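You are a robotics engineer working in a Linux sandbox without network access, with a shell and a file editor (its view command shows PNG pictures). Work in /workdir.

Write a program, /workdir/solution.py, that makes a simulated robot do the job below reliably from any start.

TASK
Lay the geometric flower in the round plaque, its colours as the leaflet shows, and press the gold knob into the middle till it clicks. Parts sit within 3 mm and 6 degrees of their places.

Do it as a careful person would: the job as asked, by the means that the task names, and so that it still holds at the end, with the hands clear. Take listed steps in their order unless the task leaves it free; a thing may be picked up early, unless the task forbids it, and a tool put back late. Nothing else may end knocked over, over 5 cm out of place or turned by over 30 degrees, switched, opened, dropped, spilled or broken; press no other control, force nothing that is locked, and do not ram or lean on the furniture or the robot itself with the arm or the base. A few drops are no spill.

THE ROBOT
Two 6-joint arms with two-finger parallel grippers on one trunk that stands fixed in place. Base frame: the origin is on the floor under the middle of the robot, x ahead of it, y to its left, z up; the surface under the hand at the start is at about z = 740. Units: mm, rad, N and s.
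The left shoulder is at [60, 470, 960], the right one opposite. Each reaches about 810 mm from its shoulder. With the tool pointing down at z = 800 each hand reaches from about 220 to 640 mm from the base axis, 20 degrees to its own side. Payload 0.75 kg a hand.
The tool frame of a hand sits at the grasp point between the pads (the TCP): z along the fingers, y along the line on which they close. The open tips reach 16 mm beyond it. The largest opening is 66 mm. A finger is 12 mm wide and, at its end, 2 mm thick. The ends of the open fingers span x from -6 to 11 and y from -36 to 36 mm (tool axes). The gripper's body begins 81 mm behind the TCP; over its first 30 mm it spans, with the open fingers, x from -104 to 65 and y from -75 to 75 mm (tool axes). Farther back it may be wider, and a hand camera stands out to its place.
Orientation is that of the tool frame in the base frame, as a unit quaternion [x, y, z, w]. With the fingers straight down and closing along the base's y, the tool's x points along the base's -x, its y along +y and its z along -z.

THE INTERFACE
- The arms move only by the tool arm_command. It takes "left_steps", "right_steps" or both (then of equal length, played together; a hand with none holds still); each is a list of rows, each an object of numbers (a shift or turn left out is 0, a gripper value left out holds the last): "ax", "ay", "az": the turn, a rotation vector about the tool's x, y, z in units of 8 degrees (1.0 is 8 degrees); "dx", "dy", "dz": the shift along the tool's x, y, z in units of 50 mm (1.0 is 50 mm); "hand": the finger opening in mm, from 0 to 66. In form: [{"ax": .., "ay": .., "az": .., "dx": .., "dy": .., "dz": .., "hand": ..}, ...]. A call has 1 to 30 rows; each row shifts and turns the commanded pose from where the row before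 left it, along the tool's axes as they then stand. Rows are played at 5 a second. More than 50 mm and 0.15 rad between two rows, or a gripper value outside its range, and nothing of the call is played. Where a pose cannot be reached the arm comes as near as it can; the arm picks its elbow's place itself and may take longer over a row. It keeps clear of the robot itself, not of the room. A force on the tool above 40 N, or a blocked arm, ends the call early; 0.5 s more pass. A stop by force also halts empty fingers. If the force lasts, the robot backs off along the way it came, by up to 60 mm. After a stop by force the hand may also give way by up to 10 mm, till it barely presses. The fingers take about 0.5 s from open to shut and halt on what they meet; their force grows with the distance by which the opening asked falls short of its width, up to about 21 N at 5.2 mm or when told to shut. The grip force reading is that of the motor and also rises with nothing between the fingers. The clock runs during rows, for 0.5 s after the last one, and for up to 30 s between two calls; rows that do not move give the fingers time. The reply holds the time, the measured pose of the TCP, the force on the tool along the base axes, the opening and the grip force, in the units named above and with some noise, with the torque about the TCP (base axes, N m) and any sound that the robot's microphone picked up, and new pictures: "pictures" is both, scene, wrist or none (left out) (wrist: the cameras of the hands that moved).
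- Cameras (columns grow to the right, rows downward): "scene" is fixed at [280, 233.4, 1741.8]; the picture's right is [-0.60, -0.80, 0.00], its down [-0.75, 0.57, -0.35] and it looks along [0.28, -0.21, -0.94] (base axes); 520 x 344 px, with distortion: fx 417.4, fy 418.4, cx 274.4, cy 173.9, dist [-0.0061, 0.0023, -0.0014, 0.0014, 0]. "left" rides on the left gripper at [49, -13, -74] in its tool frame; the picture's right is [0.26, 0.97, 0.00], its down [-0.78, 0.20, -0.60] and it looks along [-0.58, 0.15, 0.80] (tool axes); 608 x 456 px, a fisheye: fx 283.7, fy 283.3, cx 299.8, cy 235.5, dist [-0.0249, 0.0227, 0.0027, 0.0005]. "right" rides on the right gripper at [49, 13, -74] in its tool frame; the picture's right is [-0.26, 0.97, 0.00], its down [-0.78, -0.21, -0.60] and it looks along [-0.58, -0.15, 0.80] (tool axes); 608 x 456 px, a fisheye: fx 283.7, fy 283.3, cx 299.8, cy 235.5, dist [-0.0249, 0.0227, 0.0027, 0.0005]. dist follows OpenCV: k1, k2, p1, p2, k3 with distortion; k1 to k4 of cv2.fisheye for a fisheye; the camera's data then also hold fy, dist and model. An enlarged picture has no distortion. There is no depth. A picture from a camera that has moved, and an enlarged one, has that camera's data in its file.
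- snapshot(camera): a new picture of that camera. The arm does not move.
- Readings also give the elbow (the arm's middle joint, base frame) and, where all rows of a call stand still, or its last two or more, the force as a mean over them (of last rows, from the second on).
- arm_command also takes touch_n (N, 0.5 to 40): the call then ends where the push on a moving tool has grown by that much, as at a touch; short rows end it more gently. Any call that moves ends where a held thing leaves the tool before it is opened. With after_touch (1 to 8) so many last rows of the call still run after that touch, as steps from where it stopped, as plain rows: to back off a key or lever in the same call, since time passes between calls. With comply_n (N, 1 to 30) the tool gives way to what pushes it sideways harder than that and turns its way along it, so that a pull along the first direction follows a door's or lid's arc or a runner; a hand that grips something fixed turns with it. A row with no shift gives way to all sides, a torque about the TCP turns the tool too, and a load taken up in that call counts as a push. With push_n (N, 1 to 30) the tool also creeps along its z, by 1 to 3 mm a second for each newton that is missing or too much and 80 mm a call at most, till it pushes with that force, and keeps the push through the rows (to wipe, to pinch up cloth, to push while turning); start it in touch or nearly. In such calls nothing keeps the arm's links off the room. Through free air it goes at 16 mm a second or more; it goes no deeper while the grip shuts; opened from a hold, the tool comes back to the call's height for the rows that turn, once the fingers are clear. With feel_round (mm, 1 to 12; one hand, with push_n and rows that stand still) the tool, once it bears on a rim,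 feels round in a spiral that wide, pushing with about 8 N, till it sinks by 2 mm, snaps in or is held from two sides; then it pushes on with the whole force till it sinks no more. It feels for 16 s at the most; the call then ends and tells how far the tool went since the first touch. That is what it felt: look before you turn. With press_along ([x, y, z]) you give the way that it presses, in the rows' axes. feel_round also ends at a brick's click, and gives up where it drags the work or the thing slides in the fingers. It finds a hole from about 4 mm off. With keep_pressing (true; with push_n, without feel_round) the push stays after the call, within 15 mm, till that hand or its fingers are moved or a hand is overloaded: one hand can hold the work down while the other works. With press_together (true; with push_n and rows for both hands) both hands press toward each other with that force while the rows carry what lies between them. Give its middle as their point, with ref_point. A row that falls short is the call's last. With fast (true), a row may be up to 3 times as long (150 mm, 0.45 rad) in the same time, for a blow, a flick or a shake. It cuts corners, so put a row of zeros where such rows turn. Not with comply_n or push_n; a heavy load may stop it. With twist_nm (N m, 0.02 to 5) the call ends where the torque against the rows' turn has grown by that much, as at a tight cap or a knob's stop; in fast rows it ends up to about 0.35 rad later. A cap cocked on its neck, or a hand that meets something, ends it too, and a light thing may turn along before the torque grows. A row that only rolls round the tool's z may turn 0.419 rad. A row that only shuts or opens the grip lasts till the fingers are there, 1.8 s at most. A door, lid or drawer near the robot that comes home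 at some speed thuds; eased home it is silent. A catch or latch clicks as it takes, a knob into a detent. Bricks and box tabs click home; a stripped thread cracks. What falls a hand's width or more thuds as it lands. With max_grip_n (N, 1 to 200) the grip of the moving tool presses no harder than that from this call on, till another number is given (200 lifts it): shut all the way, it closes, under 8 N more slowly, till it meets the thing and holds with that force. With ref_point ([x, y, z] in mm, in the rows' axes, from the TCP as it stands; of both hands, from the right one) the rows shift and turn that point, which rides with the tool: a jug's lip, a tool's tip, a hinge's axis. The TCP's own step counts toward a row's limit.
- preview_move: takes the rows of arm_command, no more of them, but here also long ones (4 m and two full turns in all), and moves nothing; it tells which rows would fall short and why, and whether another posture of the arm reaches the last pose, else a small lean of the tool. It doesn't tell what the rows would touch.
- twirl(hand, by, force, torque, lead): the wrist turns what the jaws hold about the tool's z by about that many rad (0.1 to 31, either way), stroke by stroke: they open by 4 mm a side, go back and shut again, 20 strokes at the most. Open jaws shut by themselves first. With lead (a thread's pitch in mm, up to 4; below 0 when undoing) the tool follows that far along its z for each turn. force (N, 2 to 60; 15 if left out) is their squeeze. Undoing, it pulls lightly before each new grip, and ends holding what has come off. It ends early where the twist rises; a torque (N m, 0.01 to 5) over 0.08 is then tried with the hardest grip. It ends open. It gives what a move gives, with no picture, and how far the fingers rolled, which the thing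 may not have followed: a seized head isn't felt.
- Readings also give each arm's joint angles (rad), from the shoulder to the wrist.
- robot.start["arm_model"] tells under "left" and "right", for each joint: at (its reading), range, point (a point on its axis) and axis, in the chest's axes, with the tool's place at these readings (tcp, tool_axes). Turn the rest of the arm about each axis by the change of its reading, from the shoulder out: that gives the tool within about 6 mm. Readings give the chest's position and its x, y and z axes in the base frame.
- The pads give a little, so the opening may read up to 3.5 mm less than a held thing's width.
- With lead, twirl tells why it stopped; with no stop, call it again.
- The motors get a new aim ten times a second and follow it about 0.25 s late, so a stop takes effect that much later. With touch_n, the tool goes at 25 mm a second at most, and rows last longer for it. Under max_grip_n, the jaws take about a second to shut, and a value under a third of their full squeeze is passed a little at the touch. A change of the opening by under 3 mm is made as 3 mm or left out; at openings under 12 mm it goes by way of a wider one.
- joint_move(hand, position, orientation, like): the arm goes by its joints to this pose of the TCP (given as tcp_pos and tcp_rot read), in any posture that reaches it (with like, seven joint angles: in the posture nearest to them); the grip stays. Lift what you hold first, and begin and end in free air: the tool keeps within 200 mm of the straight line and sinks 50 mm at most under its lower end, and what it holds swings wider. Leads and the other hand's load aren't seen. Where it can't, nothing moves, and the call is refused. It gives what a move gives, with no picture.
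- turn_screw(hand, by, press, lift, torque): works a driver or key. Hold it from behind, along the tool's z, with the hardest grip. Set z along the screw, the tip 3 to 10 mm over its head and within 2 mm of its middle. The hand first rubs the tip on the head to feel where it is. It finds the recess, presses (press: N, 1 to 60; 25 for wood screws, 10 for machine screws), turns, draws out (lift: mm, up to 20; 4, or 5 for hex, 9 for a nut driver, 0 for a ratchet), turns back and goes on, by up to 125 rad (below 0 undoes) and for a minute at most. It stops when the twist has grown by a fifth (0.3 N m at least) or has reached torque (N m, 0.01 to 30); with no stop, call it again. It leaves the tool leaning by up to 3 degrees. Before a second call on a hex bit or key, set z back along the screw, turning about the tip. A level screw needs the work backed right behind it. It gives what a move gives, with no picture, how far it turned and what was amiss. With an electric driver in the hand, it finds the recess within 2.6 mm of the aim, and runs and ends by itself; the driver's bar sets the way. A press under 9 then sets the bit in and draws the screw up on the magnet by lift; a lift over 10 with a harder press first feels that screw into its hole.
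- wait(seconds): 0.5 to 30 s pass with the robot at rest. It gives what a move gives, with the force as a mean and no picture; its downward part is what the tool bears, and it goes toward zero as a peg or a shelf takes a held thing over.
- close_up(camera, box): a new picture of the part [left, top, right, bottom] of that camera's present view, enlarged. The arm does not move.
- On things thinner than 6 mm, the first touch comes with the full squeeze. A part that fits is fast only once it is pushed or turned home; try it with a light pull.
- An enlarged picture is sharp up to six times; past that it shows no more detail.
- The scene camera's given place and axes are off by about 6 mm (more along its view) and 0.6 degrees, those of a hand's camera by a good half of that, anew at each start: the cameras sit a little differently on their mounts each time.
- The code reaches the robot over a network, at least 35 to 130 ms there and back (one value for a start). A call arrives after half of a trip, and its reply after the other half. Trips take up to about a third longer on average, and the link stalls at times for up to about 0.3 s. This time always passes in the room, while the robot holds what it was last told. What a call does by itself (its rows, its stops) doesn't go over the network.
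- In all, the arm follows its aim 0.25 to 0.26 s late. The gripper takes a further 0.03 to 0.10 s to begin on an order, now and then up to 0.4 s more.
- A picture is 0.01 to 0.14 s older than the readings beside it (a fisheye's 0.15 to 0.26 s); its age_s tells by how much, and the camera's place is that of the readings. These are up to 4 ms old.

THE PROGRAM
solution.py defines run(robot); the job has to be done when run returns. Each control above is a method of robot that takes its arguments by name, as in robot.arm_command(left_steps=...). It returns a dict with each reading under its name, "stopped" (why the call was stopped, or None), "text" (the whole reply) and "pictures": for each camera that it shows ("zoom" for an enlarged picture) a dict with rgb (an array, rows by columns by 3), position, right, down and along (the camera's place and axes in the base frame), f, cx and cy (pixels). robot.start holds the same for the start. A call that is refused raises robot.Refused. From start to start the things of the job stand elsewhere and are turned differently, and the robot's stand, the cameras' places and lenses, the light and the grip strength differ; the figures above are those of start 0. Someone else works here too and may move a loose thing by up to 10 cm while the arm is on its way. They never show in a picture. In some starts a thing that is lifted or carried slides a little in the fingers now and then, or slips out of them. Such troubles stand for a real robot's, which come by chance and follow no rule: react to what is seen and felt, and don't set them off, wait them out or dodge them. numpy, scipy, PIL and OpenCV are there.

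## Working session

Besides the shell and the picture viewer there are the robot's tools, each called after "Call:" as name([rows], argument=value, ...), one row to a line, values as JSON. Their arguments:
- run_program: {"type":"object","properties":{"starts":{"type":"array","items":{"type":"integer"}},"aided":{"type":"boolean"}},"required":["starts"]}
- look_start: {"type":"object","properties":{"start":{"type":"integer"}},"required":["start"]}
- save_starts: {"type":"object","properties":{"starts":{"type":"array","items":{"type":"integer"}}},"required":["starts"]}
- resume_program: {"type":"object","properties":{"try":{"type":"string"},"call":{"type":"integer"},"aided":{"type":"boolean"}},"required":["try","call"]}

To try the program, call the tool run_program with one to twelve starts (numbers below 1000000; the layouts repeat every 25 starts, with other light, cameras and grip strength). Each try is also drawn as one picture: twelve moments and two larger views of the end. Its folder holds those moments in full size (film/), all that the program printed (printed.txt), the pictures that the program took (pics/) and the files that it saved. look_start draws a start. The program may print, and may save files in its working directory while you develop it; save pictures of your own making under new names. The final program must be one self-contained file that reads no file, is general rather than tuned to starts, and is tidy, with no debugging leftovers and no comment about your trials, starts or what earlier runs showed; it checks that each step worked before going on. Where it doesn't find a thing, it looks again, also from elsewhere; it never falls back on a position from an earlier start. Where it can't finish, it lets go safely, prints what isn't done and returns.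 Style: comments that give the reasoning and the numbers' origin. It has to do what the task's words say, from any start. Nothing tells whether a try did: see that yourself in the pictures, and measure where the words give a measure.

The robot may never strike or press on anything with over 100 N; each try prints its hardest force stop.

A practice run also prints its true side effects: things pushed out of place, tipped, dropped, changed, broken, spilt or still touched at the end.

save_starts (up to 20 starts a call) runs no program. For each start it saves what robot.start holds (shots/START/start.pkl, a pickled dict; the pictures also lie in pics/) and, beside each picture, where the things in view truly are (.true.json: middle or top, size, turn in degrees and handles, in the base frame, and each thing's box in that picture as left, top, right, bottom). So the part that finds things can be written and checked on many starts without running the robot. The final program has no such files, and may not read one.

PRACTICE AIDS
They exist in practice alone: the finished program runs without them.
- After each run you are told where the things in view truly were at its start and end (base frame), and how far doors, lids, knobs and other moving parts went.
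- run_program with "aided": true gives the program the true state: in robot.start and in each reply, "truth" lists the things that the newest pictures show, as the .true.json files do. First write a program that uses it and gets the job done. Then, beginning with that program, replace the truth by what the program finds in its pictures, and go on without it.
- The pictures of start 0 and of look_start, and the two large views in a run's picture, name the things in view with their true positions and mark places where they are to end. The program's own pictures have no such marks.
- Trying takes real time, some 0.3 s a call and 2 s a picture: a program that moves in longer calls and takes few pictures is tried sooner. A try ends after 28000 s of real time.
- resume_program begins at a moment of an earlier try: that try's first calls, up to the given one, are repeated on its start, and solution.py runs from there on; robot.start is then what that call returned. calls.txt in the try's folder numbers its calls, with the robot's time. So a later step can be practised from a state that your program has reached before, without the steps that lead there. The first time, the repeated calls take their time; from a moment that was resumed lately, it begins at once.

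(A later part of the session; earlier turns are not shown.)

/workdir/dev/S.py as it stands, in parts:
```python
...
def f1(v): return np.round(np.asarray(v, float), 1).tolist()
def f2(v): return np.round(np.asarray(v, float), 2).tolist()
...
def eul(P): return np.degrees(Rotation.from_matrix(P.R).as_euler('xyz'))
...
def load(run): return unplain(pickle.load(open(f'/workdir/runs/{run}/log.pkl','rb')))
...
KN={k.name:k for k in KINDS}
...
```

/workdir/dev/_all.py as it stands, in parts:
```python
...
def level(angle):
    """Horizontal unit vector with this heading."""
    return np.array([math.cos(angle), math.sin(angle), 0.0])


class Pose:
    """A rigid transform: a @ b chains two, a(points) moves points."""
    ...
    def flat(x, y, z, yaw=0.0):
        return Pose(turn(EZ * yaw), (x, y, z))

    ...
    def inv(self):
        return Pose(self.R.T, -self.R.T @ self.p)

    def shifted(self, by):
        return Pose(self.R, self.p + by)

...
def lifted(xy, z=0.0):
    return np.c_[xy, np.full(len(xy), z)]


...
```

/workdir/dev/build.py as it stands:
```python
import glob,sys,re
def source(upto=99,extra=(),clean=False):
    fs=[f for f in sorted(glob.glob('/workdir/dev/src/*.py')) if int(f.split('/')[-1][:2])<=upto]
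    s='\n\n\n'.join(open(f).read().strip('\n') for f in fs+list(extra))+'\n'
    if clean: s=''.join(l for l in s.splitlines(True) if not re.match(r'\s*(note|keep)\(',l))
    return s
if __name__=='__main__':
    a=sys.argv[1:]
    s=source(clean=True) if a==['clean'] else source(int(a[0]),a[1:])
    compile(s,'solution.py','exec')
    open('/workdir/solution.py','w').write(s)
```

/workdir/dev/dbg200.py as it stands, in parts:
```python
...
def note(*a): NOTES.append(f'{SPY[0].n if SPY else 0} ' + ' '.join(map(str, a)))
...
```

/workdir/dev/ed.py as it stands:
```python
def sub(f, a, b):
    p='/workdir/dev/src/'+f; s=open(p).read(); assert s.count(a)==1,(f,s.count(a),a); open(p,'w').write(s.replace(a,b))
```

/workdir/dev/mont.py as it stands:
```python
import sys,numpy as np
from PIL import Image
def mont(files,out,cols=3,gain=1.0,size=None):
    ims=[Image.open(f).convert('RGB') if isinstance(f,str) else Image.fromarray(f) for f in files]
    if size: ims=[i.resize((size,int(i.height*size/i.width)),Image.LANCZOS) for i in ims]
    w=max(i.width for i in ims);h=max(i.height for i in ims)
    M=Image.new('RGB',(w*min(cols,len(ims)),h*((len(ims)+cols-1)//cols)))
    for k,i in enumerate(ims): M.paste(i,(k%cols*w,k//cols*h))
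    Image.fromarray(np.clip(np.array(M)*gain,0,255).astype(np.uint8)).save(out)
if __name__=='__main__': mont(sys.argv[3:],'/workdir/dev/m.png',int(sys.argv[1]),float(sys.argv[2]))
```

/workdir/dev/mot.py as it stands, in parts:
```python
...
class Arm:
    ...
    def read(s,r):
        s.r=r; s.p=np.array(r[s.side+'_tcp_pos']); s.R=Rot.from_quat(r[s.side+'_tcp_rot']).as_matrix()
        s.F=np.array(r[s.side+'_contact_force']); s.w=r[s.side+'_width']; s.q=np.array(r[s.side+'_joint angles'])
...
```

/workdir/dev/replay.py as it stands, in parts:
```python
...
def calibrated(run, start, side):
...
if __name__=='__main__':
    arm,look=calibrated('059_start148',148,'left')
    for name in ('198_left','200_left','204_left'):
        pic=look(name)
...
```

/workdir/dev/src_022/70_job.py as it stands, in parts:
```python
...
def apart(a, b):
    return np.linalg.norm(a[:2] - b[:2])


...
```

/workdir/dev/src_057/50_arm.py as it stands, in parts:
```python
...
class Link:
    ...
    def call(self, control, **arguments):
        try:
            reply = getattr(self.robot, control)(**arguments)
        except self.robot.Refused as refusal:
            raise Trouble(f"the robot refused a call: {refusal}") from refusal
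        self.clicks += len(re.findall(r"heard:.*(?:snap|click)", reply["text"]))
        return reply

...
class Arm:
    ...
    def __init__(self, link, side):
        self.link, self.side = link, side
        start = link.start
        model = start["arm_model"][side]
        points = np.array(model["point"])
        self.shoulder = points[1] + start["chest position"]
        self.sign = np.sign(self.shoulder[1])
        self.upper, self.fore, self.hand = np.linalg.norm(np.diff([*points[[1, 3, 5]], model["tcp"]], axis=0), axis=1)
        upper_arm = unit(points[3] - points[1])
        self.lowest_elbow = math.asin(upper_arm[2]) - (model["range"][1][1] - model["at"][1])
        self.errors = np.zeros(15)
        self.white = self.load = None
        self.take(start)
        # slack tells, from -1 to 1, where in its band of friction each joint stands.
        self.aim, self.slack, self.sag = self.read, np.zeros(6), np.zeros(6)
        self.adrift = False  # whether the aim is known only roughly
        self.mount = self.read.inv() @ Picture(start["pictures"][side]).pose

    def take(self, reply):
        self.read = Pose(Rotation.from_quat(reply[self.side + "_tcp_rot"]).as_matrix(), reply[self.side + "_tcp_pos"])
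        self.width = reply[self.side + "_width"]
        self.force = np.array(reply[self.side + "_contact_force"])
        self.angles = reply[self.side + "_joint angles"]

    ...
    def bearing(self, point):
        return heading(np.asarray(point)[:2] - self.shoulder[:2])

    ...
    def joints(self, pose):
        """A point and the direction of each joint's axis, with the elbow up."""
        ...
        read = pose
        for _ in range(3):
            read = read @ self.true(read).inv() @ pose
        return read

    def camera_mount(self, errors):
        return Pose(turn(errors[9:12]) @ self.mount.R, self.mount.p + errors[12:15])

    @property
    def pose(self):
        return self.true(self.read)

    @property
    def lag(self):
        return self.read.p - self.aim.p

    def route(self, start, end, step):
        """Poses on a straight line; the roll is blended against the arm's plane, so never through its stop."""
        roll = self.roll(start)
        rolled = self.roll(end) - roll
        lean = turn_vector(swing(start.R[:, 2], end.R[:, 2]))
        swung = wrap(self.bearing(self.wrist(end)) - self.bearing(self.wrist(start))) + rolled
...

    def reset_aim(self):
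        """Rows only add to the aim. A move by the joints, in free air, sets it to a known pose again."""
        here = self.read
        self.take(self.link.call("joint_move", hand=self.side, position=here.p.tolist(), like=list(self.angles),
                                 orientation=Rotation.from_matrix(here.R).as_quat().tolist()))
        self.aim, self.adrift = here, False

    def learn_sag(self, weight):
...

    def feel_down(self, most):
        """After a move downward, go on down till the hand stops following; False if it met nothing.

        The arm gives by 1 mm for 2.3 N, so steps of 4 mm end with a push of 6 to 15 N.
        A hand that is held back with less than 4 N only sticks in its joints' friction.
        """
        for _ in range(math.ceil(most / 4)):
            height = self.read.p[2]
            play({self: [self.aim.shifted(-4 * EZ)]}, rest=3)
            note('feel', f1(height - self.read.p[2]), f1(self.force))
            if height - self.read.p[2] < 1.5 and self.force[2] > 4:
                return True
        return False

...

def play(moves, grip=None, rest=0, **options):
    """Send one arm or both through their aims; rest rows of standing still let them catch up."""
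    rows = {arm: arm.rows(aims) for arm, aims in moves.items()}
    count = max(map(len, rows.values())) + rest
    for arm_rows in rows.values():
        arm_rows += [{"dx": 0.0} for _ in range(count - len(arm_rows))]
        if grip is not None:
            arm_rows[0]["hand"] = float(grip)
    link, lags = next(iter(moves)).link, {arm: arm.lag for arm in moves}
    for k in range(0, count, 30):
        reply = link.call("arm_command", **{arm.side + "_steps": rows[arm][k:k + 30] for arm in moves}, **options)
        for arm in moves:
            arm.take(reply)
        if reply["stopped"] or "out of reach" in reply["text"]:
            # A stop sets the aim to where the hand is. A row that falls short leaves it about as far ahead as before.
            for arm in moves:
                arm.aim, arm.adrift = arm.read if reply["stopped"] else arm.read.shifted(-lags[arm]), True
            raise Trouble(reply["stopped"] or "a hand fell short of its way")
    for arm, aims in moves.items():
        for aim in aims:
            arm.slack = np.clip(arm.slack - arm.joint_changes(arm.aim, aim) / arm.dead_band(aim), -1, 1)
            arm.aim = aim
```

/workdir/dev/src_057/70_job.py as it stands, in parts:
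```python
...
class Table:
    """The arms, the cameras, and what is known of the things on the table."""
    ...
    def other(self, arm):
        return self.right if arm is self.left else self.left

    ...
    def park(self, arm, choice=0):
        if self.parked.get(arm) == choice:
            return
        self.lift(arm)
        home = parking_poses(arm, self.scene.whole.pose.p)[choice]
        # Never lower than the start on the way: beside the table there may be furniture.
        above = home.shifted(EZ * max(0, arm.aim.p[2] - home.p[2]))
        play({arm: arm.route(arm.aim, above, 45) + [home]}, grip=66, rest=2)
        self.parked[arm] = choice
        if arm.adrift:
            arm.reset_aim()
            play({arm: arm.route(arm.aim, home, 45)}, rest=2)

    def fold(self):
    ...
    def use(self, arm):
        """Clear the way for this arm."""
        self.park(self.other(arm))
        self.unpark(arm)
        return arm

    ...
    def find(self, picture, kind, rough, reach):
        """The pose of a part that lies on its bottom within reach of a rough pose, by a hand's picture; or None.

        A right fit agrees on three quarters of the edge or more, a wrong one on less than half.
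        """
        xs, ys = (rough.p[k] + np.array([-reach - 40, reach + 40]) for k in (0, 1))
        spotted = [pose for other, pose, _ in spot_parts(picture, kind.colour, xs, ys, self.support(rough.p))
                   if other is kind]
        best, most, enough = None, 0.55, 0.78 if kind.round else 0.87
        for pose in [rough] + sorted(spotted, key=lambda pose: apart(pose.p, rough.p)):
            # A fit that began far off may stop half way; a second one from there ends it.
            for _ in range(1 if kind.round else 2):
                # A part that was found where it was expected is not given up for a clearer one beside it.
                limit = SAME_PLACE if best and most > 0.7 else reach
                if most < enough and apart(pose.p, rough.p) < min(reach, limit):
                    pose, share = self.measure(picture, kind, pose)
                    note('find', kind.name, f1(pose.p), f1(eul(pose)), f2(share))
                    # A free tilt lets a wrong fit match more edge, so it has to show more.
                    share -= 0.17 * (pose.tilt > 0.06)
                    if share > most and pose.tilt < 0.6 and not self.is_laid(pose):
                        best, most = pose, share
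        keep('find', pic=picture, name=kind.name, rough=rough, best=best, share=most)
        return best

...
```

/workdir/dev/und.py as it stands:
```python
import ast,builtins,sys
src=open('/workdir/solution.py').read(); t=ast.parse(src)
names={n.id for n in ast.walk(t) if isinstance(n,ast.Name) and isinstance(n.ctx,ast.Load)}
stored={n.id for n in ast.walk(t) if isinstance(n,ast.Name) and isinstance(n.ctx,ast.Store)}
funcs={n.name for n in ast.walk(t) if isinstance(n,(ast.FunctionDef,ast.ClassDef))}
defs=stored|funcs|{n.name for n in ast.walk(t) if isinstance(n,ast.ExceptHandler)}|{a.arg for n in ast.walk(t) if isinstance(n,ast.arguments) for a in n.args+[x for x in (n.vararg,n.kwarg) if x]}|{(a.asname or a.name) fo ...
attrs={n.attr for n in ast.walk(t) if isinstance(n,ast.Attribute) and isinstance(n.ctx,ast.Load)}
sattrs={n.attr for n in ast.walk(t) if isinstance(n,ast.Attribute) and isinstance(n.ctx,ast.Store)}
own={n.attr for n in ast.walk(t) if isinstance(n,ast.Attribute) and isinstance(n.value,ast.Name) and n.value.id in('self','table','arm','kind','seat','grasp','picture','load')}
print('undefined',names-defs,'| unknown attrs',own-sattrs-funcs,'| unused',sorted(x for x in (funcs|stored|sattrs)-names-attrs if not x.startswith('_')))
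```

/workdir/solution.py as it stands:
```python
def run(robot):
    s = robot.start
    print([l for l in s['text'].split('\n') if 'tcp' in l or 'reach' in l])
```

```bash
cd /workdir/dev; cat > fstat.py <<'E'
from S import *
rows=[]
for run in sorted(glob.glob('/workdir/runs/05[347]_*')+glob.glob('/workdir/runs/061_*')):
    for e in load(run.split('/')[-1]):
        if e['tag']=='find' and e['best'] is not None:
            k=KN[e['name']]; b=e['best']; low=b(lifted(k.outline))[:,2].min()
            rows.append((low,e['share'],math.degrees(b.tilt),math.degrees(e['rough'].tilt),math.degrees((e['rough'].inv()@b).tilt),run[-12:],e['n'],e['name']))
print(len(rows)); a=np.array([r[:5] for r in rows])
print('low pct',np.percentile(a[:,0],[0,0.3,1,3,10,50]))
for r in sorted(rows)[:12]: print(f2(r[:5]),*r[5:])
print('lowest shares')
for r in sorted(rows,key=lambda r:r[1])[:14]: print(f2(r[:5]),*r[5:])
t=a[a[:,3]>5]; print('tilted rough',len(t),'change',np.percentile(t[:,4],[50,75,90,97]), 'became level',(t[:,2]<3).sum())
E
python3 fstat.py
```

```text
1063
low pct [732.53 735.18 735.56 736.39 737.43 743.77]
[732.53, 0.67, 0.01, 0.02, 0.04] 053_start103 346 blue petal
[733.57, 0.82, 14.38, 9.85, 4.9] 054_start127 269 blue petal
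[734.87, 0.78, 2.82, 0.0, 2.82] 057_start124 608 green petal
[735.16, 0.79, 13.1, 10.85, 2.27] 054_start116 345 green petal
[735.27, 0.73, 16.71, 0.0, 16.71] 053_start104 508 green petal
[735.29, 0.74, 16.94, 16.71, 0.35] 053_start104 512 green petal
[735.35, 0.97, 0.03, 0.0, 0.03] 054_start123 340 blue petal
[735.4, 0.82, 13.95, 0.0, 13.95] 053_start104 292 blue petal
[735.4, 0.77, 4.33, 0.03, 4.32] /053_start83 201 yellow petal
[735.47, 0.59, 9.63, 0.0, 9.63] 053_start103 522 green petal
[735.55, 0.98, 0.02, 0.0, 0.02] 053_start103 343 blue petal
[735.57, 0.93, 0.0, 0.0, 0.0] 054_start133 388 teal petal
lowest shares
[758.97, 0.56, 0.01, 0.0, 0.01] 054_start121 563 yellow petal
[743.75, 0.58, 9.87, 0.0, 9.87] 057_start115 260 blue petal
[739.44, 0.58, 4.9, 0.01, 4.89] 057_start115 131 yellow petal
[747.69, 0.58, 0.01, 0.0, 0.01] 054_start105 224 teal petal
[736.79, 0.58, 18.84, 18.9, 2.16] /053_start99 459 gold knob
[739.54, 0.58, 17.72, 17.75, 0.55] 057_start119 486 gold knob
[740.35, 0.58, 11.76, 13.79, 2.88] 054_start122 363 green petal
[739.22, 0.59, 20.2, 0.0, 20.2] 057_start124 723 gold knob
[736.14, 0.59, 10.87, 8.26, 2.73] 053_start100 292 blue petal
[735.47, 0.59, 9.63, 0.0, 9.63] 053_start103 522 green petal
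[737.16, 0.6, 19.52, 21.02, 1.63] 054_start123 498 gold knob
[741.58, 0.6, 4.38, 0.01, 4.38] 057_start120 157 yellow petal
[742.21, 0.6, 0.01, 0.02, 0.03] 054_start115 128 yellow petal
[758.72, 0.6, 0.0, 0.0, 0.0] 054_start121 580 yellow petal
tilted rough 87 change [ 2.27  4.3  10.49 14.75] became level 12
```

```bash
cd /workdir/dev; cp -r src src_059; python3 - <<'E'
from ed import sub
sub('70_job.py','''                    # A free tilt lets a wrong fit match more edge, so it has to show more.
                    share -= 0.17 * (pose.tilt > 0.06)
''','''                    # A free tilt lets a wrong fit match more edge, so it has to show more, unless two looks agree on it.
                    share -= 0.17 * (pose.tilt > 0.06 and (rough.inv() @ pose).tilt > min(0.1, pose.tilt / 2))
''')
sub('70_job.py','''        self.parked[arm] = choice
        if arm.adrift:
            arm.reset_aim()
            play({arm: arm.route(arm.aim, home, 45)}, rest=2)
''','''        self.parked[arm] = choice
        arm.reset_aim(home)
''')
sub('70_job.py','''        """Clear the way for this arm."""
        self.park(self.other(arm))
''','''        """Clear the way for this arm. If its aim has drifted, parking puts that right first."""
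        self.park(self.other(arm))
        if arm.adrift:
            note('ADRIFT', arm.side, f2(arm.sag))
            self.park(arm)
''')
sub('50_arm.py','''        self.adrift = False  # whether the aim is known only roughly
''','')
sub('50_arm.py','''    def reset_aim(self):
        """Rows only add to the aim. A move by the joints, in free air, sets it to a known pose again."""
        here = self.read
        self.take(self.link.call("joint_move", hand=self.side, position=here.p.tolist(), like=list(self.angles),
                                 orientation=Rotation.from_matrix(here.R).as_quat().tolist()))
        self.aim, self.adrift = here, False
''','''    def reset_aim(self, aim):
        """Set the aim to a known pose nearby, in free air, with a move by the joints.

        Rows only add to the aim, and what a row falls short by, told or not, would stay in it for good.
        """
        note('RESET', self.side, f1(self.lag))
        self.take(self.link.call("joint_move", hand=self.side, position=aim.p.tolist(), like=list(self.angles),
                                 orientation=Rotation.from_matrix(aim.R).as_quat().tolist()))
        self.aim, self.sag = aim, np.zeros(6)
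        note('reset', self.side, f1(self.lag))
''')
sub('50_arm.py','''    def feel_down(self, most):''','''    @property
    def adrift(self):
        """Whether the sag stays near that limit: the aim is then not where it is taken to be."""
        return abs(self.sag).max() > 0.04

    def feel_down(self, most):''')
sub('50_arm.py','''def play(moves, grip=None, rest=0, **options):''','''def play(moves, grip=None, rest=0, may_retreat=True, **options):''')
sub('50_arm.py','''                arm.aim, arm.adrift = arm.read if reply["stopped"] else arm.read.shifted(-lags[arm]), True
''','''                arm.aim = arm.read if reply["stopped"] else arm.read.shifted(-lags[arm])
            if may_retreat and len(moves) == 1 and not reply["stopped"]:
                # At a joint's stop, the least correction would fall short again. The way along the fingers leads off it.
                backward = {arm: [arm.aim @ Pose(p=-EZ * way) for way in (12, 24)] for arm in moves}
                play(backward, rest=2, may_retreat=False)
''')
E
grep -n adrift src/*; python3 build.py clean; awk 'length>120' ../solution.py; cat > t148.py <<'E'
from replay import *
arm,look=calibrated('059_start148',148,'left')
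T=Table.__new__(Table); T.plaque=Pose.flat(360,45,762); T.seated=set()
S.note=lambda *a: print(*a) if a[0]=='find' else None
pic=look('200_left'); p=T.find(pic,YELLOW,Pose.flat(503,412,745.7,2.8),70); print(p.p,eul(p))
pic=look('204_left'); p=T.find(pic,YELLOW,p,15); print(p.p,eul(p))
E
python3 t148.py
```

```text
src/50_arm.py:254:    def adrift(self):
src/70_job.py:101:        if arm.adrift:
                # At a joint's stop, the least correction would fall short again. The way along the fingers leads off it.
                    # A free tilt lets a wrong fit match more edge, so it has to show more, unless two looks agree on it.
find yellow petal [500.1, 409.1, 742.3] [19.3, 7.6, 161.8] 0.95
find yellow petal [500.1, 409.1, 742.3] [19.3, 7.6, 161.8] 0.95
find yellow petal [500.1, 409.1, 742.3] [19.3, 7.6, 161.8] 0.95
find yellow petal [500.1, 409.1, 742.3] [19.3, 7.6, 161.8] 0.95
[500.09 409.15 742.34] [ 19.31   7.58 161.76]
find yellow petal [499.1, 407.7, 743.6] [21.9, 6.4, 162.6] 0.72
find yellow petal [499.1, 407.7, 743.6] [22.0, 6.5, 162.7] 0.72
find yellow petal [491.9, 409.2, 732.3] [0.0, 0.0, 155.5] 0.6
find yellow petal [491.9, 409.2, 732.3] [0.0, 0.0, 155.5] 0.6
[499.12 407.73 743.59] [ 21.87   6.44 162.64]
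```

```bash
cd /workdir/dev; python3 - <<'E'
from ed import sub
sub('70_job.py','''                    # A free tilt lets a wrong fit match more edge, so it has to show more, unless two looks agree on it.
''','''                    # A free tilt lets a wrong fit match more edge, so it has to show more, unless it was seen before.
''')
sub('50_arm.py','''                # At a joint's stop, the least correction would fall short again. The way along the fingers leads off it.
''','''                # At a joint's stop the least correction would fall short again, so the hand is drawn back off it.
''')
E
cat > inj2.py <<'E'
_read = read_leaflet
def read_leaflet(table):
    for choice in (1, 2, 3, 0):
        for arm in table.arms: table.park(arm, choice)
    return _read(table)
_pick = pick; COUNT = [0, 0]
def pick(table, arm, kind, pose, grasp):
    COUNT[0] += 1
    if COUNT[0] in (1, 9):
        note('INJECT drift'); arm.aim = arm.aim.shifted([-14, 5 * arm.sign, 4])
    if apart(pose.p, arm.shoulder) > 660 and COUNT[1] < 2:
        COUNT[1] += 1
        note('INJECT overreach'); out = level(arm.bearing(pose.p))
        arm.aim = arm.aim.shifted(-16 * out)
        play({arm: [arm.aim.shifted(out * d + EZ * 5) for d in range(8, 90, 8)]}, rest=3)
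    return _pick(table, arm, kind, pose, grasp)
E
python3 build.py 99 inj2.py dbg.py
```

```text
(no output)
```

Call:
run_program(starts=[158,148,124])

```text
start 158: the program ran to its end; ended at 1335 s after 881 calls; force stops 0; side effects: none; picture: runs/065_start158/film.png
truly, at the start (base frame, mm): round plaque middle [583.0, -59.0, 751.0], turned 96.0 degrees; yellow petal middle [528.0, 269.0, 754.0], turned 7.0 degrees; teal petal middle [528.0, 205.0, 754.0], turned -5.0 degrees; yellow petal middle [614.0, 269.0, 754.0], turned -8.0 degrees; teal petal middle [528.0, 141.0, 754.0], turned 3.0 degrees; yellow petal middle [682.0, 111.0, 754.0], turned -18.0 degrees; teal petal middle [656.0, 186.0, 754.0], turned 156.0 degrees; blue petal middle [477.0, -415.0, 753.0], turned -118.0 degrees; green petal middle [587.0, -421.0, 753.0], turned -13.0 degrees; blue petal middle [592.0, -239.0, 754.0], turned 99.0 degrees; green petal middle [629.0, -333.0, 754.0], turned 74.0 degrees; blue petal middle [673.0, -426.0, 752.0], turned -178.0 degrees; green petal middle [507.0, -233.0, 754.0], turned 11.0 degrees; gold knob middle [681.0, 290.0, 756.0], turned 43.0 degrees; wide petal board middle [598.0, -315.0, 743.0], turned -90.0 degrees
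truly, at the end (base frame, mm): round plaque middle [568.0, -57.0, 751.0], turned 89.0 degrees; yellow petal middle [567.0, -108.0, 765.0], turned -92.0 degrees; teal petal middle [612.0, -83.0, 765.0], turned 149.0 degrees; yellow petal middle [612.0, -31.0, 765.0], turned 31.0 degrees; teal petal middle [568.0, -4.0, 764.0], turned -91.0 degrees; yellow petal middle [522.0, -30.0, 765.0], turned 149.0 degrees; teal petal middle [522.0, -82.0, 765.0], turned 31.0 degrees; blue petal middle [610.0, -132.0, 765.0], turned -61.0 degrees; green petal middle [524.0, 19.0, 765.0], turned 119.0 degrees; blue petal middle [480.0, -55.0, 765.0], turned 179.0 degrees; green petal middle [522.0, -132.0, 765.0], turned -121.0 degrees; blue petal middle [612.0, 19.0, 765.0], turned 59.0 degrees; green petal middle [654.0, -57.0, 765.0], turned -1.0 degrees; gold knob middle [568.0, -57.0, 767.0], turned -33.0 degrees
Looking again: a hand fell short of its way
Looking again: a hand fell short of its way
Looking again: a teal petal did not come between the fingers
Looking again: a hand fell short of its way
   STOPPED 655 stopped in row 10 (right hand): the held thing left the tool; the comm
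Looking again: stopped in row 10 (right hand): the held thing left the tool; the commanded pose is now the measured one
The flower is laid and the knob has clicked.
calls 881 t 1333.1

start 148: the program ran to its end; ended at 1132 s after 770 calls; force stops 0; side effects: none; picture: runs/065_start148/film.png
truly, at the start (base frame, mm): round plaque middle [558.0, 45.0, 751.0], turned -90.0 degrees; yellow petal middle [381.0, 402.0, 748.0], turned 166.0 degrees; teal petal middle [478.0, 305.0, 754.0], turned -5.0 degrees; yellow petal middle [621.0, 359.0, 754.0], turned -7.0 degrees; teal petal middle [478.0, 241.0, 754.0], turned 3.0 degrees; yellow petal middle [511.0, 411.0, 753.0], turned 161.0 degrees; teal petal middle [578.0, 300.0, 754.0], turned 177.0 degrees; blue petal middle [498.0, -126.0, 754.0], turned 155.0 degrees; green petal middle [499.0, -213.0, 754.0], turned 177.0 degrees; blue petal middle [631.0, -157.0, 754.0], turned 0.0 degrees; green petal middle [502.0, -277.0, 754.0], turned 5.0 degrees; blue petal middle [674.0, -307.0, 752.0], turned 136.0 degrees; green petal middle [615.0, -218.0, 754.0], turned 173.0 degrees; gold knob middle [563.0, 198.0, 755.0], turned -171.0 degrees; wide petal board middle [544.0, -211.0, 743.0], turned -88.0 degrees; slim petal board middle [548.0, 305.0, 743.0], turned -90.0 degrees
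truly, at the end (base frame, mm): round plaque middle [554.0, 44.0, 751.0], turned -89.0 degrees; yellow petal middle [554.0, -8.0, 765.0], turned 91.0 degrees; teal petal middle [598.0, 19.0, 765.0], turned 150.0 degrees; yellow petal middle [507.0, 70.0, 765.0], turned -30.0 degrees; teal petal middle [508.0, 17.0, 764.0], turned -148.0 degrees; yellow petal middle [597.0, 71.0, 765.0], turned 31.0 degrees; teal petal middle [552.0, 96.0, 765.0], turned 91.0 degrees; blue petal middle [598.0, -31.0, 765.0], turned -59.0 degrees; green petal middle [508.0, 119.0, 765.0], turned 121.0 degrees; blue petal middle [596.0, 120.0, 765.0], turned 61.0 degrees; green petal middle [640.0, 46.0, 765.0], turned 1.0 degrees; blue petal middle [465.0, 42.0, 765.0], turned -179.0 degrees; green petal middle [510.0, -33.0, 765.0], turned -119.0 degrees; gold knob middle [554.0, 44.0, 767.0], turned 160.0 degrees; slim petal board middle [548.0, 305.0, 743.0], turned -90.0 degrees
Looking again: a hand fell short of its way
Looking again: a hand fell short of its way
Looking again: a hand fell short of its way
Looking again: a hand fell short of its way
Looking again: a blue petal is not where it was seen
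The flower is laid and the knob has clicked.
calls 770 t 1131.0

start 124: the program ran to its end; ended at 1059 s after 699 calls; force stops 0; side effects: none; picture: runs/065_start124/film.png
truly, at the start (base frame, mm): round plaque middle [521.0, 0.0, 751.0], turned -88.0 degrees; yellow petal middle [472.0, 329.0, 754.0], turned 141.0 degrees; teal petal middle [478.0, 255.0, 754.0], turned -5.0 degrees; yellow petal middle [575.0, 344.0, 754.0], turned 87.0 degrees; teal petal middle [478.0, 191.0, 754.0], turned 3.0 degrees; yellow petal middle [657.0, 205.0, 754.0], turned 158.0 degrees; teal petal middle [564.0, 255.0, 754.0], turned 4.0 degrees; blue petal middle [567.0, -343.0, 754.0], turned -95.0 degrees; green petal middle [640.0, -201.0, 754.0], turned -98.0 degrees; blue petal middle [460.0, -211.0, 754.0], turned 84.0 degrees; green petal middle [490.0, -278.0, 754.0], turned -14.0 degrees; blue petal middle [654.0, -342.0, 753.0], turned -67.0 degrees; green petal middle [574.0, -261.0, 754.0], turned 2.0 degrees; gold knob middle [670.0, 255.0, 755.0], turned 94.0 degrees; slim petal board middle [548.0, 255.0, 743.0], turned -90.0 degrees
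truly, at the end (base frame, mm): round plaque middle [517.0, 1.0, 751.0], turned -86.0 degrees; yellow petal middle [520.0, -51.0, 765.0], turned -86.0 degrees; teal petal middle [563.0, -21.0, 765.0], turned -26.0 degrees; yellow petal middle [559.0, 30.0, 765.0], turned 35.0 degrees; teal petal middle [474.0, -27.0, 765.0], turned -146.0 degrees; yellow petal middle [470.0, 24.0, 765.0], turned 154.0 degrees; teal petal middle [513.0, 54.0, 765.0], turned -87.0 degrees; blue petal middle [429.0, -5.0, 765.0], turned -176.0 degrees; green petal middle [478.0, -78.0, 765.0], turned -116.0 degrees; blue petal middle [566.0, -71.0, 765.0], turned -56.0 degrees; green petal middle [604.0, 7.0, 765.0], turned 4.0 degrees; blue petal middle [555.0, 80.0, 765.0], turned 64.0 degrees; green petal middle [468.0, 73.0, 764.0], turned 124.0 degrees; gold knob middle [517.0, 1.0, 767.0], turned 37.0 degrees
Looking again: a blue petal or something beside it is under a finger
Looking again: a green petal did not come between the fingers
The flower is laid and the knob has clicked.
calls 699 t 1057.3
```

```bash
cd /workdir; for s in 158 148 124; do echo == $s; grep -E "INJECT|ADRIFT|TROUBLE|TEXT|PUT|ASKEW" runs/065_start$s/notes.txt | cut -c1-175; grep RESET runs/065_start$s/notes.txt | awk '{printf "%s%s%s%s%s ", $1,substr($3,1,1),$4,$5,$6}'; echo; done; grep -E " reset " runs/065_start158/notes.txt | head -12
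```

```text
== 158
129 INJECT drift
159 PUT DOWN [280.0, 245.0, 740.0] left for left
165 ADRIFT left [0.02, 0.05, -0.03, -0.0, 0.0, 0.02]
225 INJECT overreach
226 TEXT ['left hand out of reach, approached as far as the arm can: row 2 (row 2: joint 2 at its end (1 is at the shoulder); short by 6.0 mm and 0.0 rad)'] ['stopped', 'text'
227 TROUBLE a hand fell short of its way 
244 INJECT overreach
245 TEXT ['left hand out of reach, approached as far as the arm can: row 2 (row 2: joint 2 at its end (1 is at the shoulder); short by 7.0 mm and 0.0 rad)'] ['stopped', 'text'
246 TROUBLE a hand fell short of its way 
286 PUT DOWN [405.0, 270.0, 740.0] left for left
348 INJECT drift
355 TROUBLE a teal petal did not come between the fingers 
359 TEXT ['left hand out of reach, approached as far as the arm can: row 2 (row 2: joint 2 at its end (1 is at the shoulder); short by 7.0 mm and 0.0 rad)'] ['stopped', 'text'
360 TROUBLE a hand fell short of its way 
402 ASKEW teal petal [530.3, 129.7, 755.0] 176.2 17.2
507 PUT DOWN [305.0, -245.0, 740.0] right for right
548 PUT DOWN [405.0, -420.0, 740.0] right for right
655 TROUBLE stopped in row 10 (right hand): the held thing left the tool; the commanded pose is now the measured one 
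765 TEXT ['heard: snap'] ['stopped', 'text', 'time_s', 'chest position', 'chest axes', 'heard', 'pictures']
3l[-0.9,2.6,1.8] 5r[0.8,1.3,1.0] 13l[-3.3,2.9,-3.6] 15r[-4.2,0.1,-5.2] 17l[-3.2,2.0,-5.5] 19r[-2.8,-5.2,-3.6] 21l[-0.7,4.7,-4.5] 23r[-1.8,-0.8,-3.9] 25l[-3.8,0.1,-3.8] 27r[-2.9,-2.2,-4.4] 51l[0.9,-1.7,-7.0] 77r[3.8,1.1,-4.4] 113l[1.6,-2.4,-6.6] 115r[-1.5,-1.1,-7.7] 166l[12.7,-5.1,-14.5] 230l[9.1,-7.5,-16.7] 249l[14.3,-8.3,-11.5] 264l[-3.3,-1.4,-3.9] 273r[-0.1,-2.4,-5.4] 362l[11.6,2.1,-33.4] 428l[-2.1,0.5,-5.6] 462l[-5.0,-3.9,-10.6] 656r[-2.5,-1.5,-5.4] 669r[0.7,-2.1,-7.0] 701r[0.8,-2.4,-5.0] 712r[-0.8,3.8,-3.6] 745l[-0.7,2.1,-7.5] 756r[1.7,3.7,-6.3] 768l[-3.9,1.2,-7.9] 779r[-2.1,-2.4,-3.2] 790r[0.5,-2.3,-2.6] 832l[2.0,0.7,-7.7] 834r[0.6,-1.7,-5.4] 872l[0.3,-1.4,-3.7] 874r[0.3,0.5,-4.8] 
== 148
126 INJECT drift
156 PUT DOWN [380.0, 270.0, 740.0] left for left
163 ADRIFT left [0.01, 0.05, -0.04, 0.0, 0.01, 0.01]
375 INJECT drift
376 TEXT ['right hand out of reach, approached as far as the arm can: row 1 (row 1: joint 2 at its end (1 is at the shoulder); short by 6.0 mm and 0.0 rad)'] ['stopped', 'text
377 TROUBLE a hand fell short of its way 
378 TEXT ['right hand out of reach, approached as far as the arm can: row 1 (row 1: joint 2 at its end (1 is at the shoulder); short by 7.0 mm and 0.017 rad)'] ['stopped', 'te
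379 TROUBLE a hand fell short of its way 
395 INJECT overreach
396 TEXT ['right hand out of reach, approached as far as the arm can: row 4 (row 4: joint 2 at its end (1 is at the shoulder); short by 10.0 mm and 0.0 rad)'] ['stopped', 'tex
397 TROUBLE a hand fell short of its way 
447 PUT DOWN [280.0, -245.0, 740.0] right for right
485 INJECT overreach
486 TEXT ['right hand out of reach, approached as far as the arm can: row 4 (row 4: joint 2 at its end (1 is at the shoulder); short by 9.0 mm and 0.0 rad)'] ['stopped', 'text
487 TROUBLE a hand fell short of its way 
516 TROUBLE a blue petal is not where it was seen 
703 TEXT ['heard: snap'] ['stopped', 'text', 'time_s', 'chest position', 'chest axes', 'heard', 'pictures']
3l[3.0,0.5,-0.4] 5r[0.7,-1.5,-0.5] 13l[-0.2,4.1,-5.0] 15r[-0.5,-4.5,-4.4] 17l[-3.6,3.2,-3.9] 19r[-1.8,-0.7,-4.0] 21l[-2.8,2.5,-5.5] 23r[-3.6,-0.6,-3.9] 25l[-2.1,-0.1,-4.5] 27r[-3.1,1.6,-2.7] 52l[-0.3,-0.6,-2.3] 77r[-2.6,2.0,-4.2] 111l[-1.4,0.0,-8.0] 113r[-0.6,1.8,-6.6] 165l[13.5,-4.8,-12.7] 339l[0.0,-1.6,-11.1] 381r[9.8,1.9,-34.2] 400r[11.1,5.3,-10.4] 490r[8.6,5.6,-14.1] 505l[-1.3,0.8,-5.2] 510r[-1.0,-0.6,-4.3] 518l[-2.3,-0.5,-7.6] 533l[-0.2,-0.2,-8.1] 648r[-1.8,1.9,-5.6] 686l[-3.4,-0.7,-8.3] 706l[-1.4,-1.1,-7.0] 760l[0.6,-0.5,-3.6] 763r[1.5,1.3,-2.6] 
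== 124
125 INJECT drift
161 PUT DOWN [355.0, 270.0, 740.0] left for left
168 ADRIFT left [0.01, 0.05, -0.04, 0.0, 0.01, 0.01]
372 INJECT drift
377 TROUBLE a blue petal or something beside it is under a finger 
453 TROUBLE a green petal did not come between the fingers 
534 PUT DOWN [305.0, -245.0, 740.0] right for right
587 PUT DOWN [380.0, 270.0, 740.0] left for left
637 TEXT ['heard: snap'] ['stopped', 'text', 'time_s', 'chest position', 'chest axes', 'heard', 'pictures']
3l[2.9,0.3,-2.4] 5r[-0.7,0.3,3.1] 13l[-2.4,1.3,-3.8] 15r[-1.3,-1.6,-3.4] 17l[-2.7,2.2,-3.8] 19r[-4.2,-1.1,-4.5] 21l[-1.7,3.2,-3.1] 23r[-4.5,0.8,-4.2] 25l[-5.1,-1.2,-2.9] 27r[-0.9,-4.6,-5.8] 51l[2.3,-0.7,-2.1] 77r[1.9,3.8,-2.7] 110l[0.5,1.7,-10.2] 112r[1.4,0.8,-4.5] 170l[13.0,-3.2,-13.5] 338l[-5.0,-2.9,-8.2] 382r[14.4,3.5,-11.4] 456r[-1.5,-3.2,-6.1] 567r[-1.7,-1.0,-3.3] 621l[-1.1,-1.4,-4.5] 640l[-1.2,-0.8,-9.3] 689l[-3.5,-1.2,-4.2] 692r[-0.2,-1.0,-3.4] 
4 reset left [-0.7, 1.1, -0.5]
6 reset right [-0.2, 0.6, -0.6]
14 reset left [-3.0, 2.3, -3.7]
16 reset right [-3.0, -0.1, -4.4]
18 reset left [-2.7, 1.8, -5.3]
20 reset right [-2.0, -3.3, -3.9]
22 reset left [-0.3, 4.1, -5.2]
24 reset right [-1.7, -0.8, -3.9]
26 reset left [-3.1, 0.0, -4.1]
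28 reset right [-2.5, -2.2, -4.4]
52 reset left [-1.0, -1.1, -6.2]
78 reset right [1.1, 1.0, -3.6]
```

```bash
cd /workdir/dev; python3 build.py clean; awk 'length>120' ../solution.py | head; python3 und.py; grep -n "note(\|keep(\|inj\|open(" ../solution.py | head; wc ../solution.py; cp ../solution.py sol066.py; cp -r src src_066; head -60 ../solution.py
```

```text
undefined set() | unknown attrs {'RING', 'DOME', 'BALL'} | unused ['run']
  2190  14479 105895 ../solution.py
"""Lay the geometric flower in the round plaque as the leaflet shows, and press the gold knob home.

The plan:
1. Fold the arms away; find the plaque, the parts and the leaflet's colours with the fixed camera.
2. Calibrate each arm on the plaque. The readings are off by millimetres and degrees, and a pocket leaves 0.5 mm.
3. Draw the plaque to where the arms reach all of its pockets from above.
4. Lay each part: find it again from close by, take it, measure it in the fingers and the plaque under it,
   slip it into its pocket point first, let go, and look whether it lies there.
5. Press the knob till its click is heard, and push the plaque back to where it was.
After any trouble the hands are freed and the whole table is looked over again.

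Units are mm, rad and N; poses are in the base frame unless another one is named.
"""
import functools
import itertools
import math
import re

import cv2
import numpy as np
from scipy.optimize import least_squares
from scipy.spatial.transform import Rotation

# ---------------------------------------------------------------- Geometry and pictures

EX, EY, EZ = np.eye(3)


def unit(v):
    return v / np.linalg.norm(v, axis=-1, keepdims=True)


def apart(a, b):
    """Distance as seen from above."""
    return np.linalg.norm(a[:2] - b[:2])


def turn(vector):
    """Rotation matrix of a rotation vector."""
    return cv2.Rodrigues(np.array(vector, float))[0]


def turn_vector(matrix):
    return Rotation.from_matrix(matrix).as_rotvec()


def swing(start, end):
    """The shortest rotation from one unit vector to another."""
    axis = np.cross(start, end)
    return turn(axis * math.atan2(np.linalg.norm(axis), start @ end) / (np.linalg.norm(axis) + 1e-12))


def wrap(angle, period=2 * math.pi):
    return (angle + period / 2) % period - period / 2


def heading(v):
    return math.atan2(v[1], v[0])
```

```bash
cd /workdir/dev; cat chk.py; head -c 1500 e058.txt; cat build.py
```

```text
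import sys, numpy as np, math
# rows: start | plaque start x y turn | plaque end x y turn | 12 petals (colour x y z turn) | knob x y z
def wrap(a,p): return (a+p/2)%p-p/2
for line in open(sys.argv[1]):
    f=[s.split() for s in line.split('|')]
    s=f[0][0]; p0=np.float64(f[1]); p=np.float64(f[2]); worst=[0,0]; zs=[]; used=set()
    for c,x,y,z,t in (f[3][k:k+5] for k in range(0,60,5)):
        x,y,z,t=map(float,(x,y,z,t)); base={'y':0,'t':60,'b':30,'g':90}[c]; r=52 if c in 'yt' else 87.5
        k=min(range(3),key=lambda k:math.hypot(x-p[0]-r*math.cos(math.radians(p[2]+base+120*k)),y-p[1]-r*math.sin(math.radians(p[2]+base+120*k))))
        a=p[2]+base+120*k; used.add((c,k))
        d=math.hypot(x-p[0]-r*math.cos(math.radians(a)),y-p[1]-r*math.sin(math.radians(a)))
        worst=[max(worst[0],d),max(worst[1],abs(wrap(t-a,180 if c in 'yt' else 360)))]; zs.append(z)
    k=np.float64(f[4])
    print(s,'pockets',len(used),'worst %.1f mm %.0f deg'%tuple(worst),'z',min(zs),max(zs),'knob off %.1f z %.0f'%(np.hypot(*(k[:2]-p[:2])),k[2]),'plaque moved %.0f mm %.0f deg'%(np.hypot(*(p[:2]-p0[:2])),wrap(p[2]-p0[2],360)))
128|558 -5 -90|546 -5 -92|y 544 -57 765 88 t 590 -32 765 -33 y 591 19 765 29 t 500 -29 765 -152 y 501 22 765 148 t 547 47 765 88 b 458 -3 765 178 g 633 -8 765 -2 b 588 -82 765 -62 g 504 71 765 118 b 592 69 765 58 g 500 -80 765 -122|546 -5 767
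129|488 -53 1|478 -51 0|y 451 -95 765 -121 t 503 -96 765 -61 y 529 -51 765 1 t 425 -50 765 1 y 452 -5 765 119 t 504 -6 765 60 b 553 -8 765 30 g 553 -95 765 -30 b 477 -138 764 -90 g 401 -94 765 -150 b 401 -7 765 150 g 478 37 765 90|478 -51 767
130|558 -55 -90|547 -51 -90|y 547 -103 765 -91 t 592 -76 765 150 y 591 -25 765 -148 t 546 1 765 -90 y 501 -25 765 150 t 502 -77 765 -149 b 590 25 765 60 g 502 25 765 120 b 591 -127 765 -60 g 634 -51 764 0 b 459 -52 765 -180 g 503 -128 765 -120|547 -51 767
131|558 -5 -90|542 -4 -90|y 541 -56 765 -90 t 586 -30 765 -32 y 586 22 765 31 t 496 -30 765 -149 y 496 22 765 149 t 542 48 765 -90 b 585 -80 765 -60 g 629 -4 765 0 b 586 72 765 60 g 498 72 765 120 b 455 -4 765 180 g 497 -80 765 -120|542 -4 767
132|558 -5 -90|541 -6 -92|y 539 -58 765 88 t 585 -33 765 147 y 496 21 765 -33 t 495 -30 765 -152 y 586 19 765 30 t 542 46 765 -92 b 583 -82 765 -62 g 499 71 765 118 b 587 69 765 58 g 628 -8 765 -2 b 454 -4 765 178 g 495 -80 765 -122|541 -6 767
134|558 45 -90|552 44 -88|y 552 -8 765 -88 t 596 19 765 -30 y 595 71 765 32 t 506 16 765 -148 y 505 69 764 -29 t 550 96 765 -88 b 593 121 765 62 g 638 46 765 2 b 463 41 765 -178 g 505 118 765 122 b 597 -30 765 -58 g 509 -34 765 -118|552 44 767
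136|561 -17 -92|541 -18 -9import glob,sys,re
def source(upto=99,extra=(),clean=False):
    fs=[f for f in sorted(glob.glob('/workdir/dev/src/*.py')) if int(f.split('/')[-1][:2])<=upto]
    s='\n\n\n'.join(open(f).read().strip('\n') for f in fs+list(extra))+'\n'
    if clean: s=''.join(l for l in s.splitlines(True) if not re.match(r'\s*(note|keep)\(',l))
    return s
if __name__=='__main__':
    a=sys.argv[1:]
    s=source(clean=True) if a==['clean'] else source(int(a[0]),a[1:])
    compile(s,'solution.py','exec')
    open('/workdir/solution.py','w').write(s)
```

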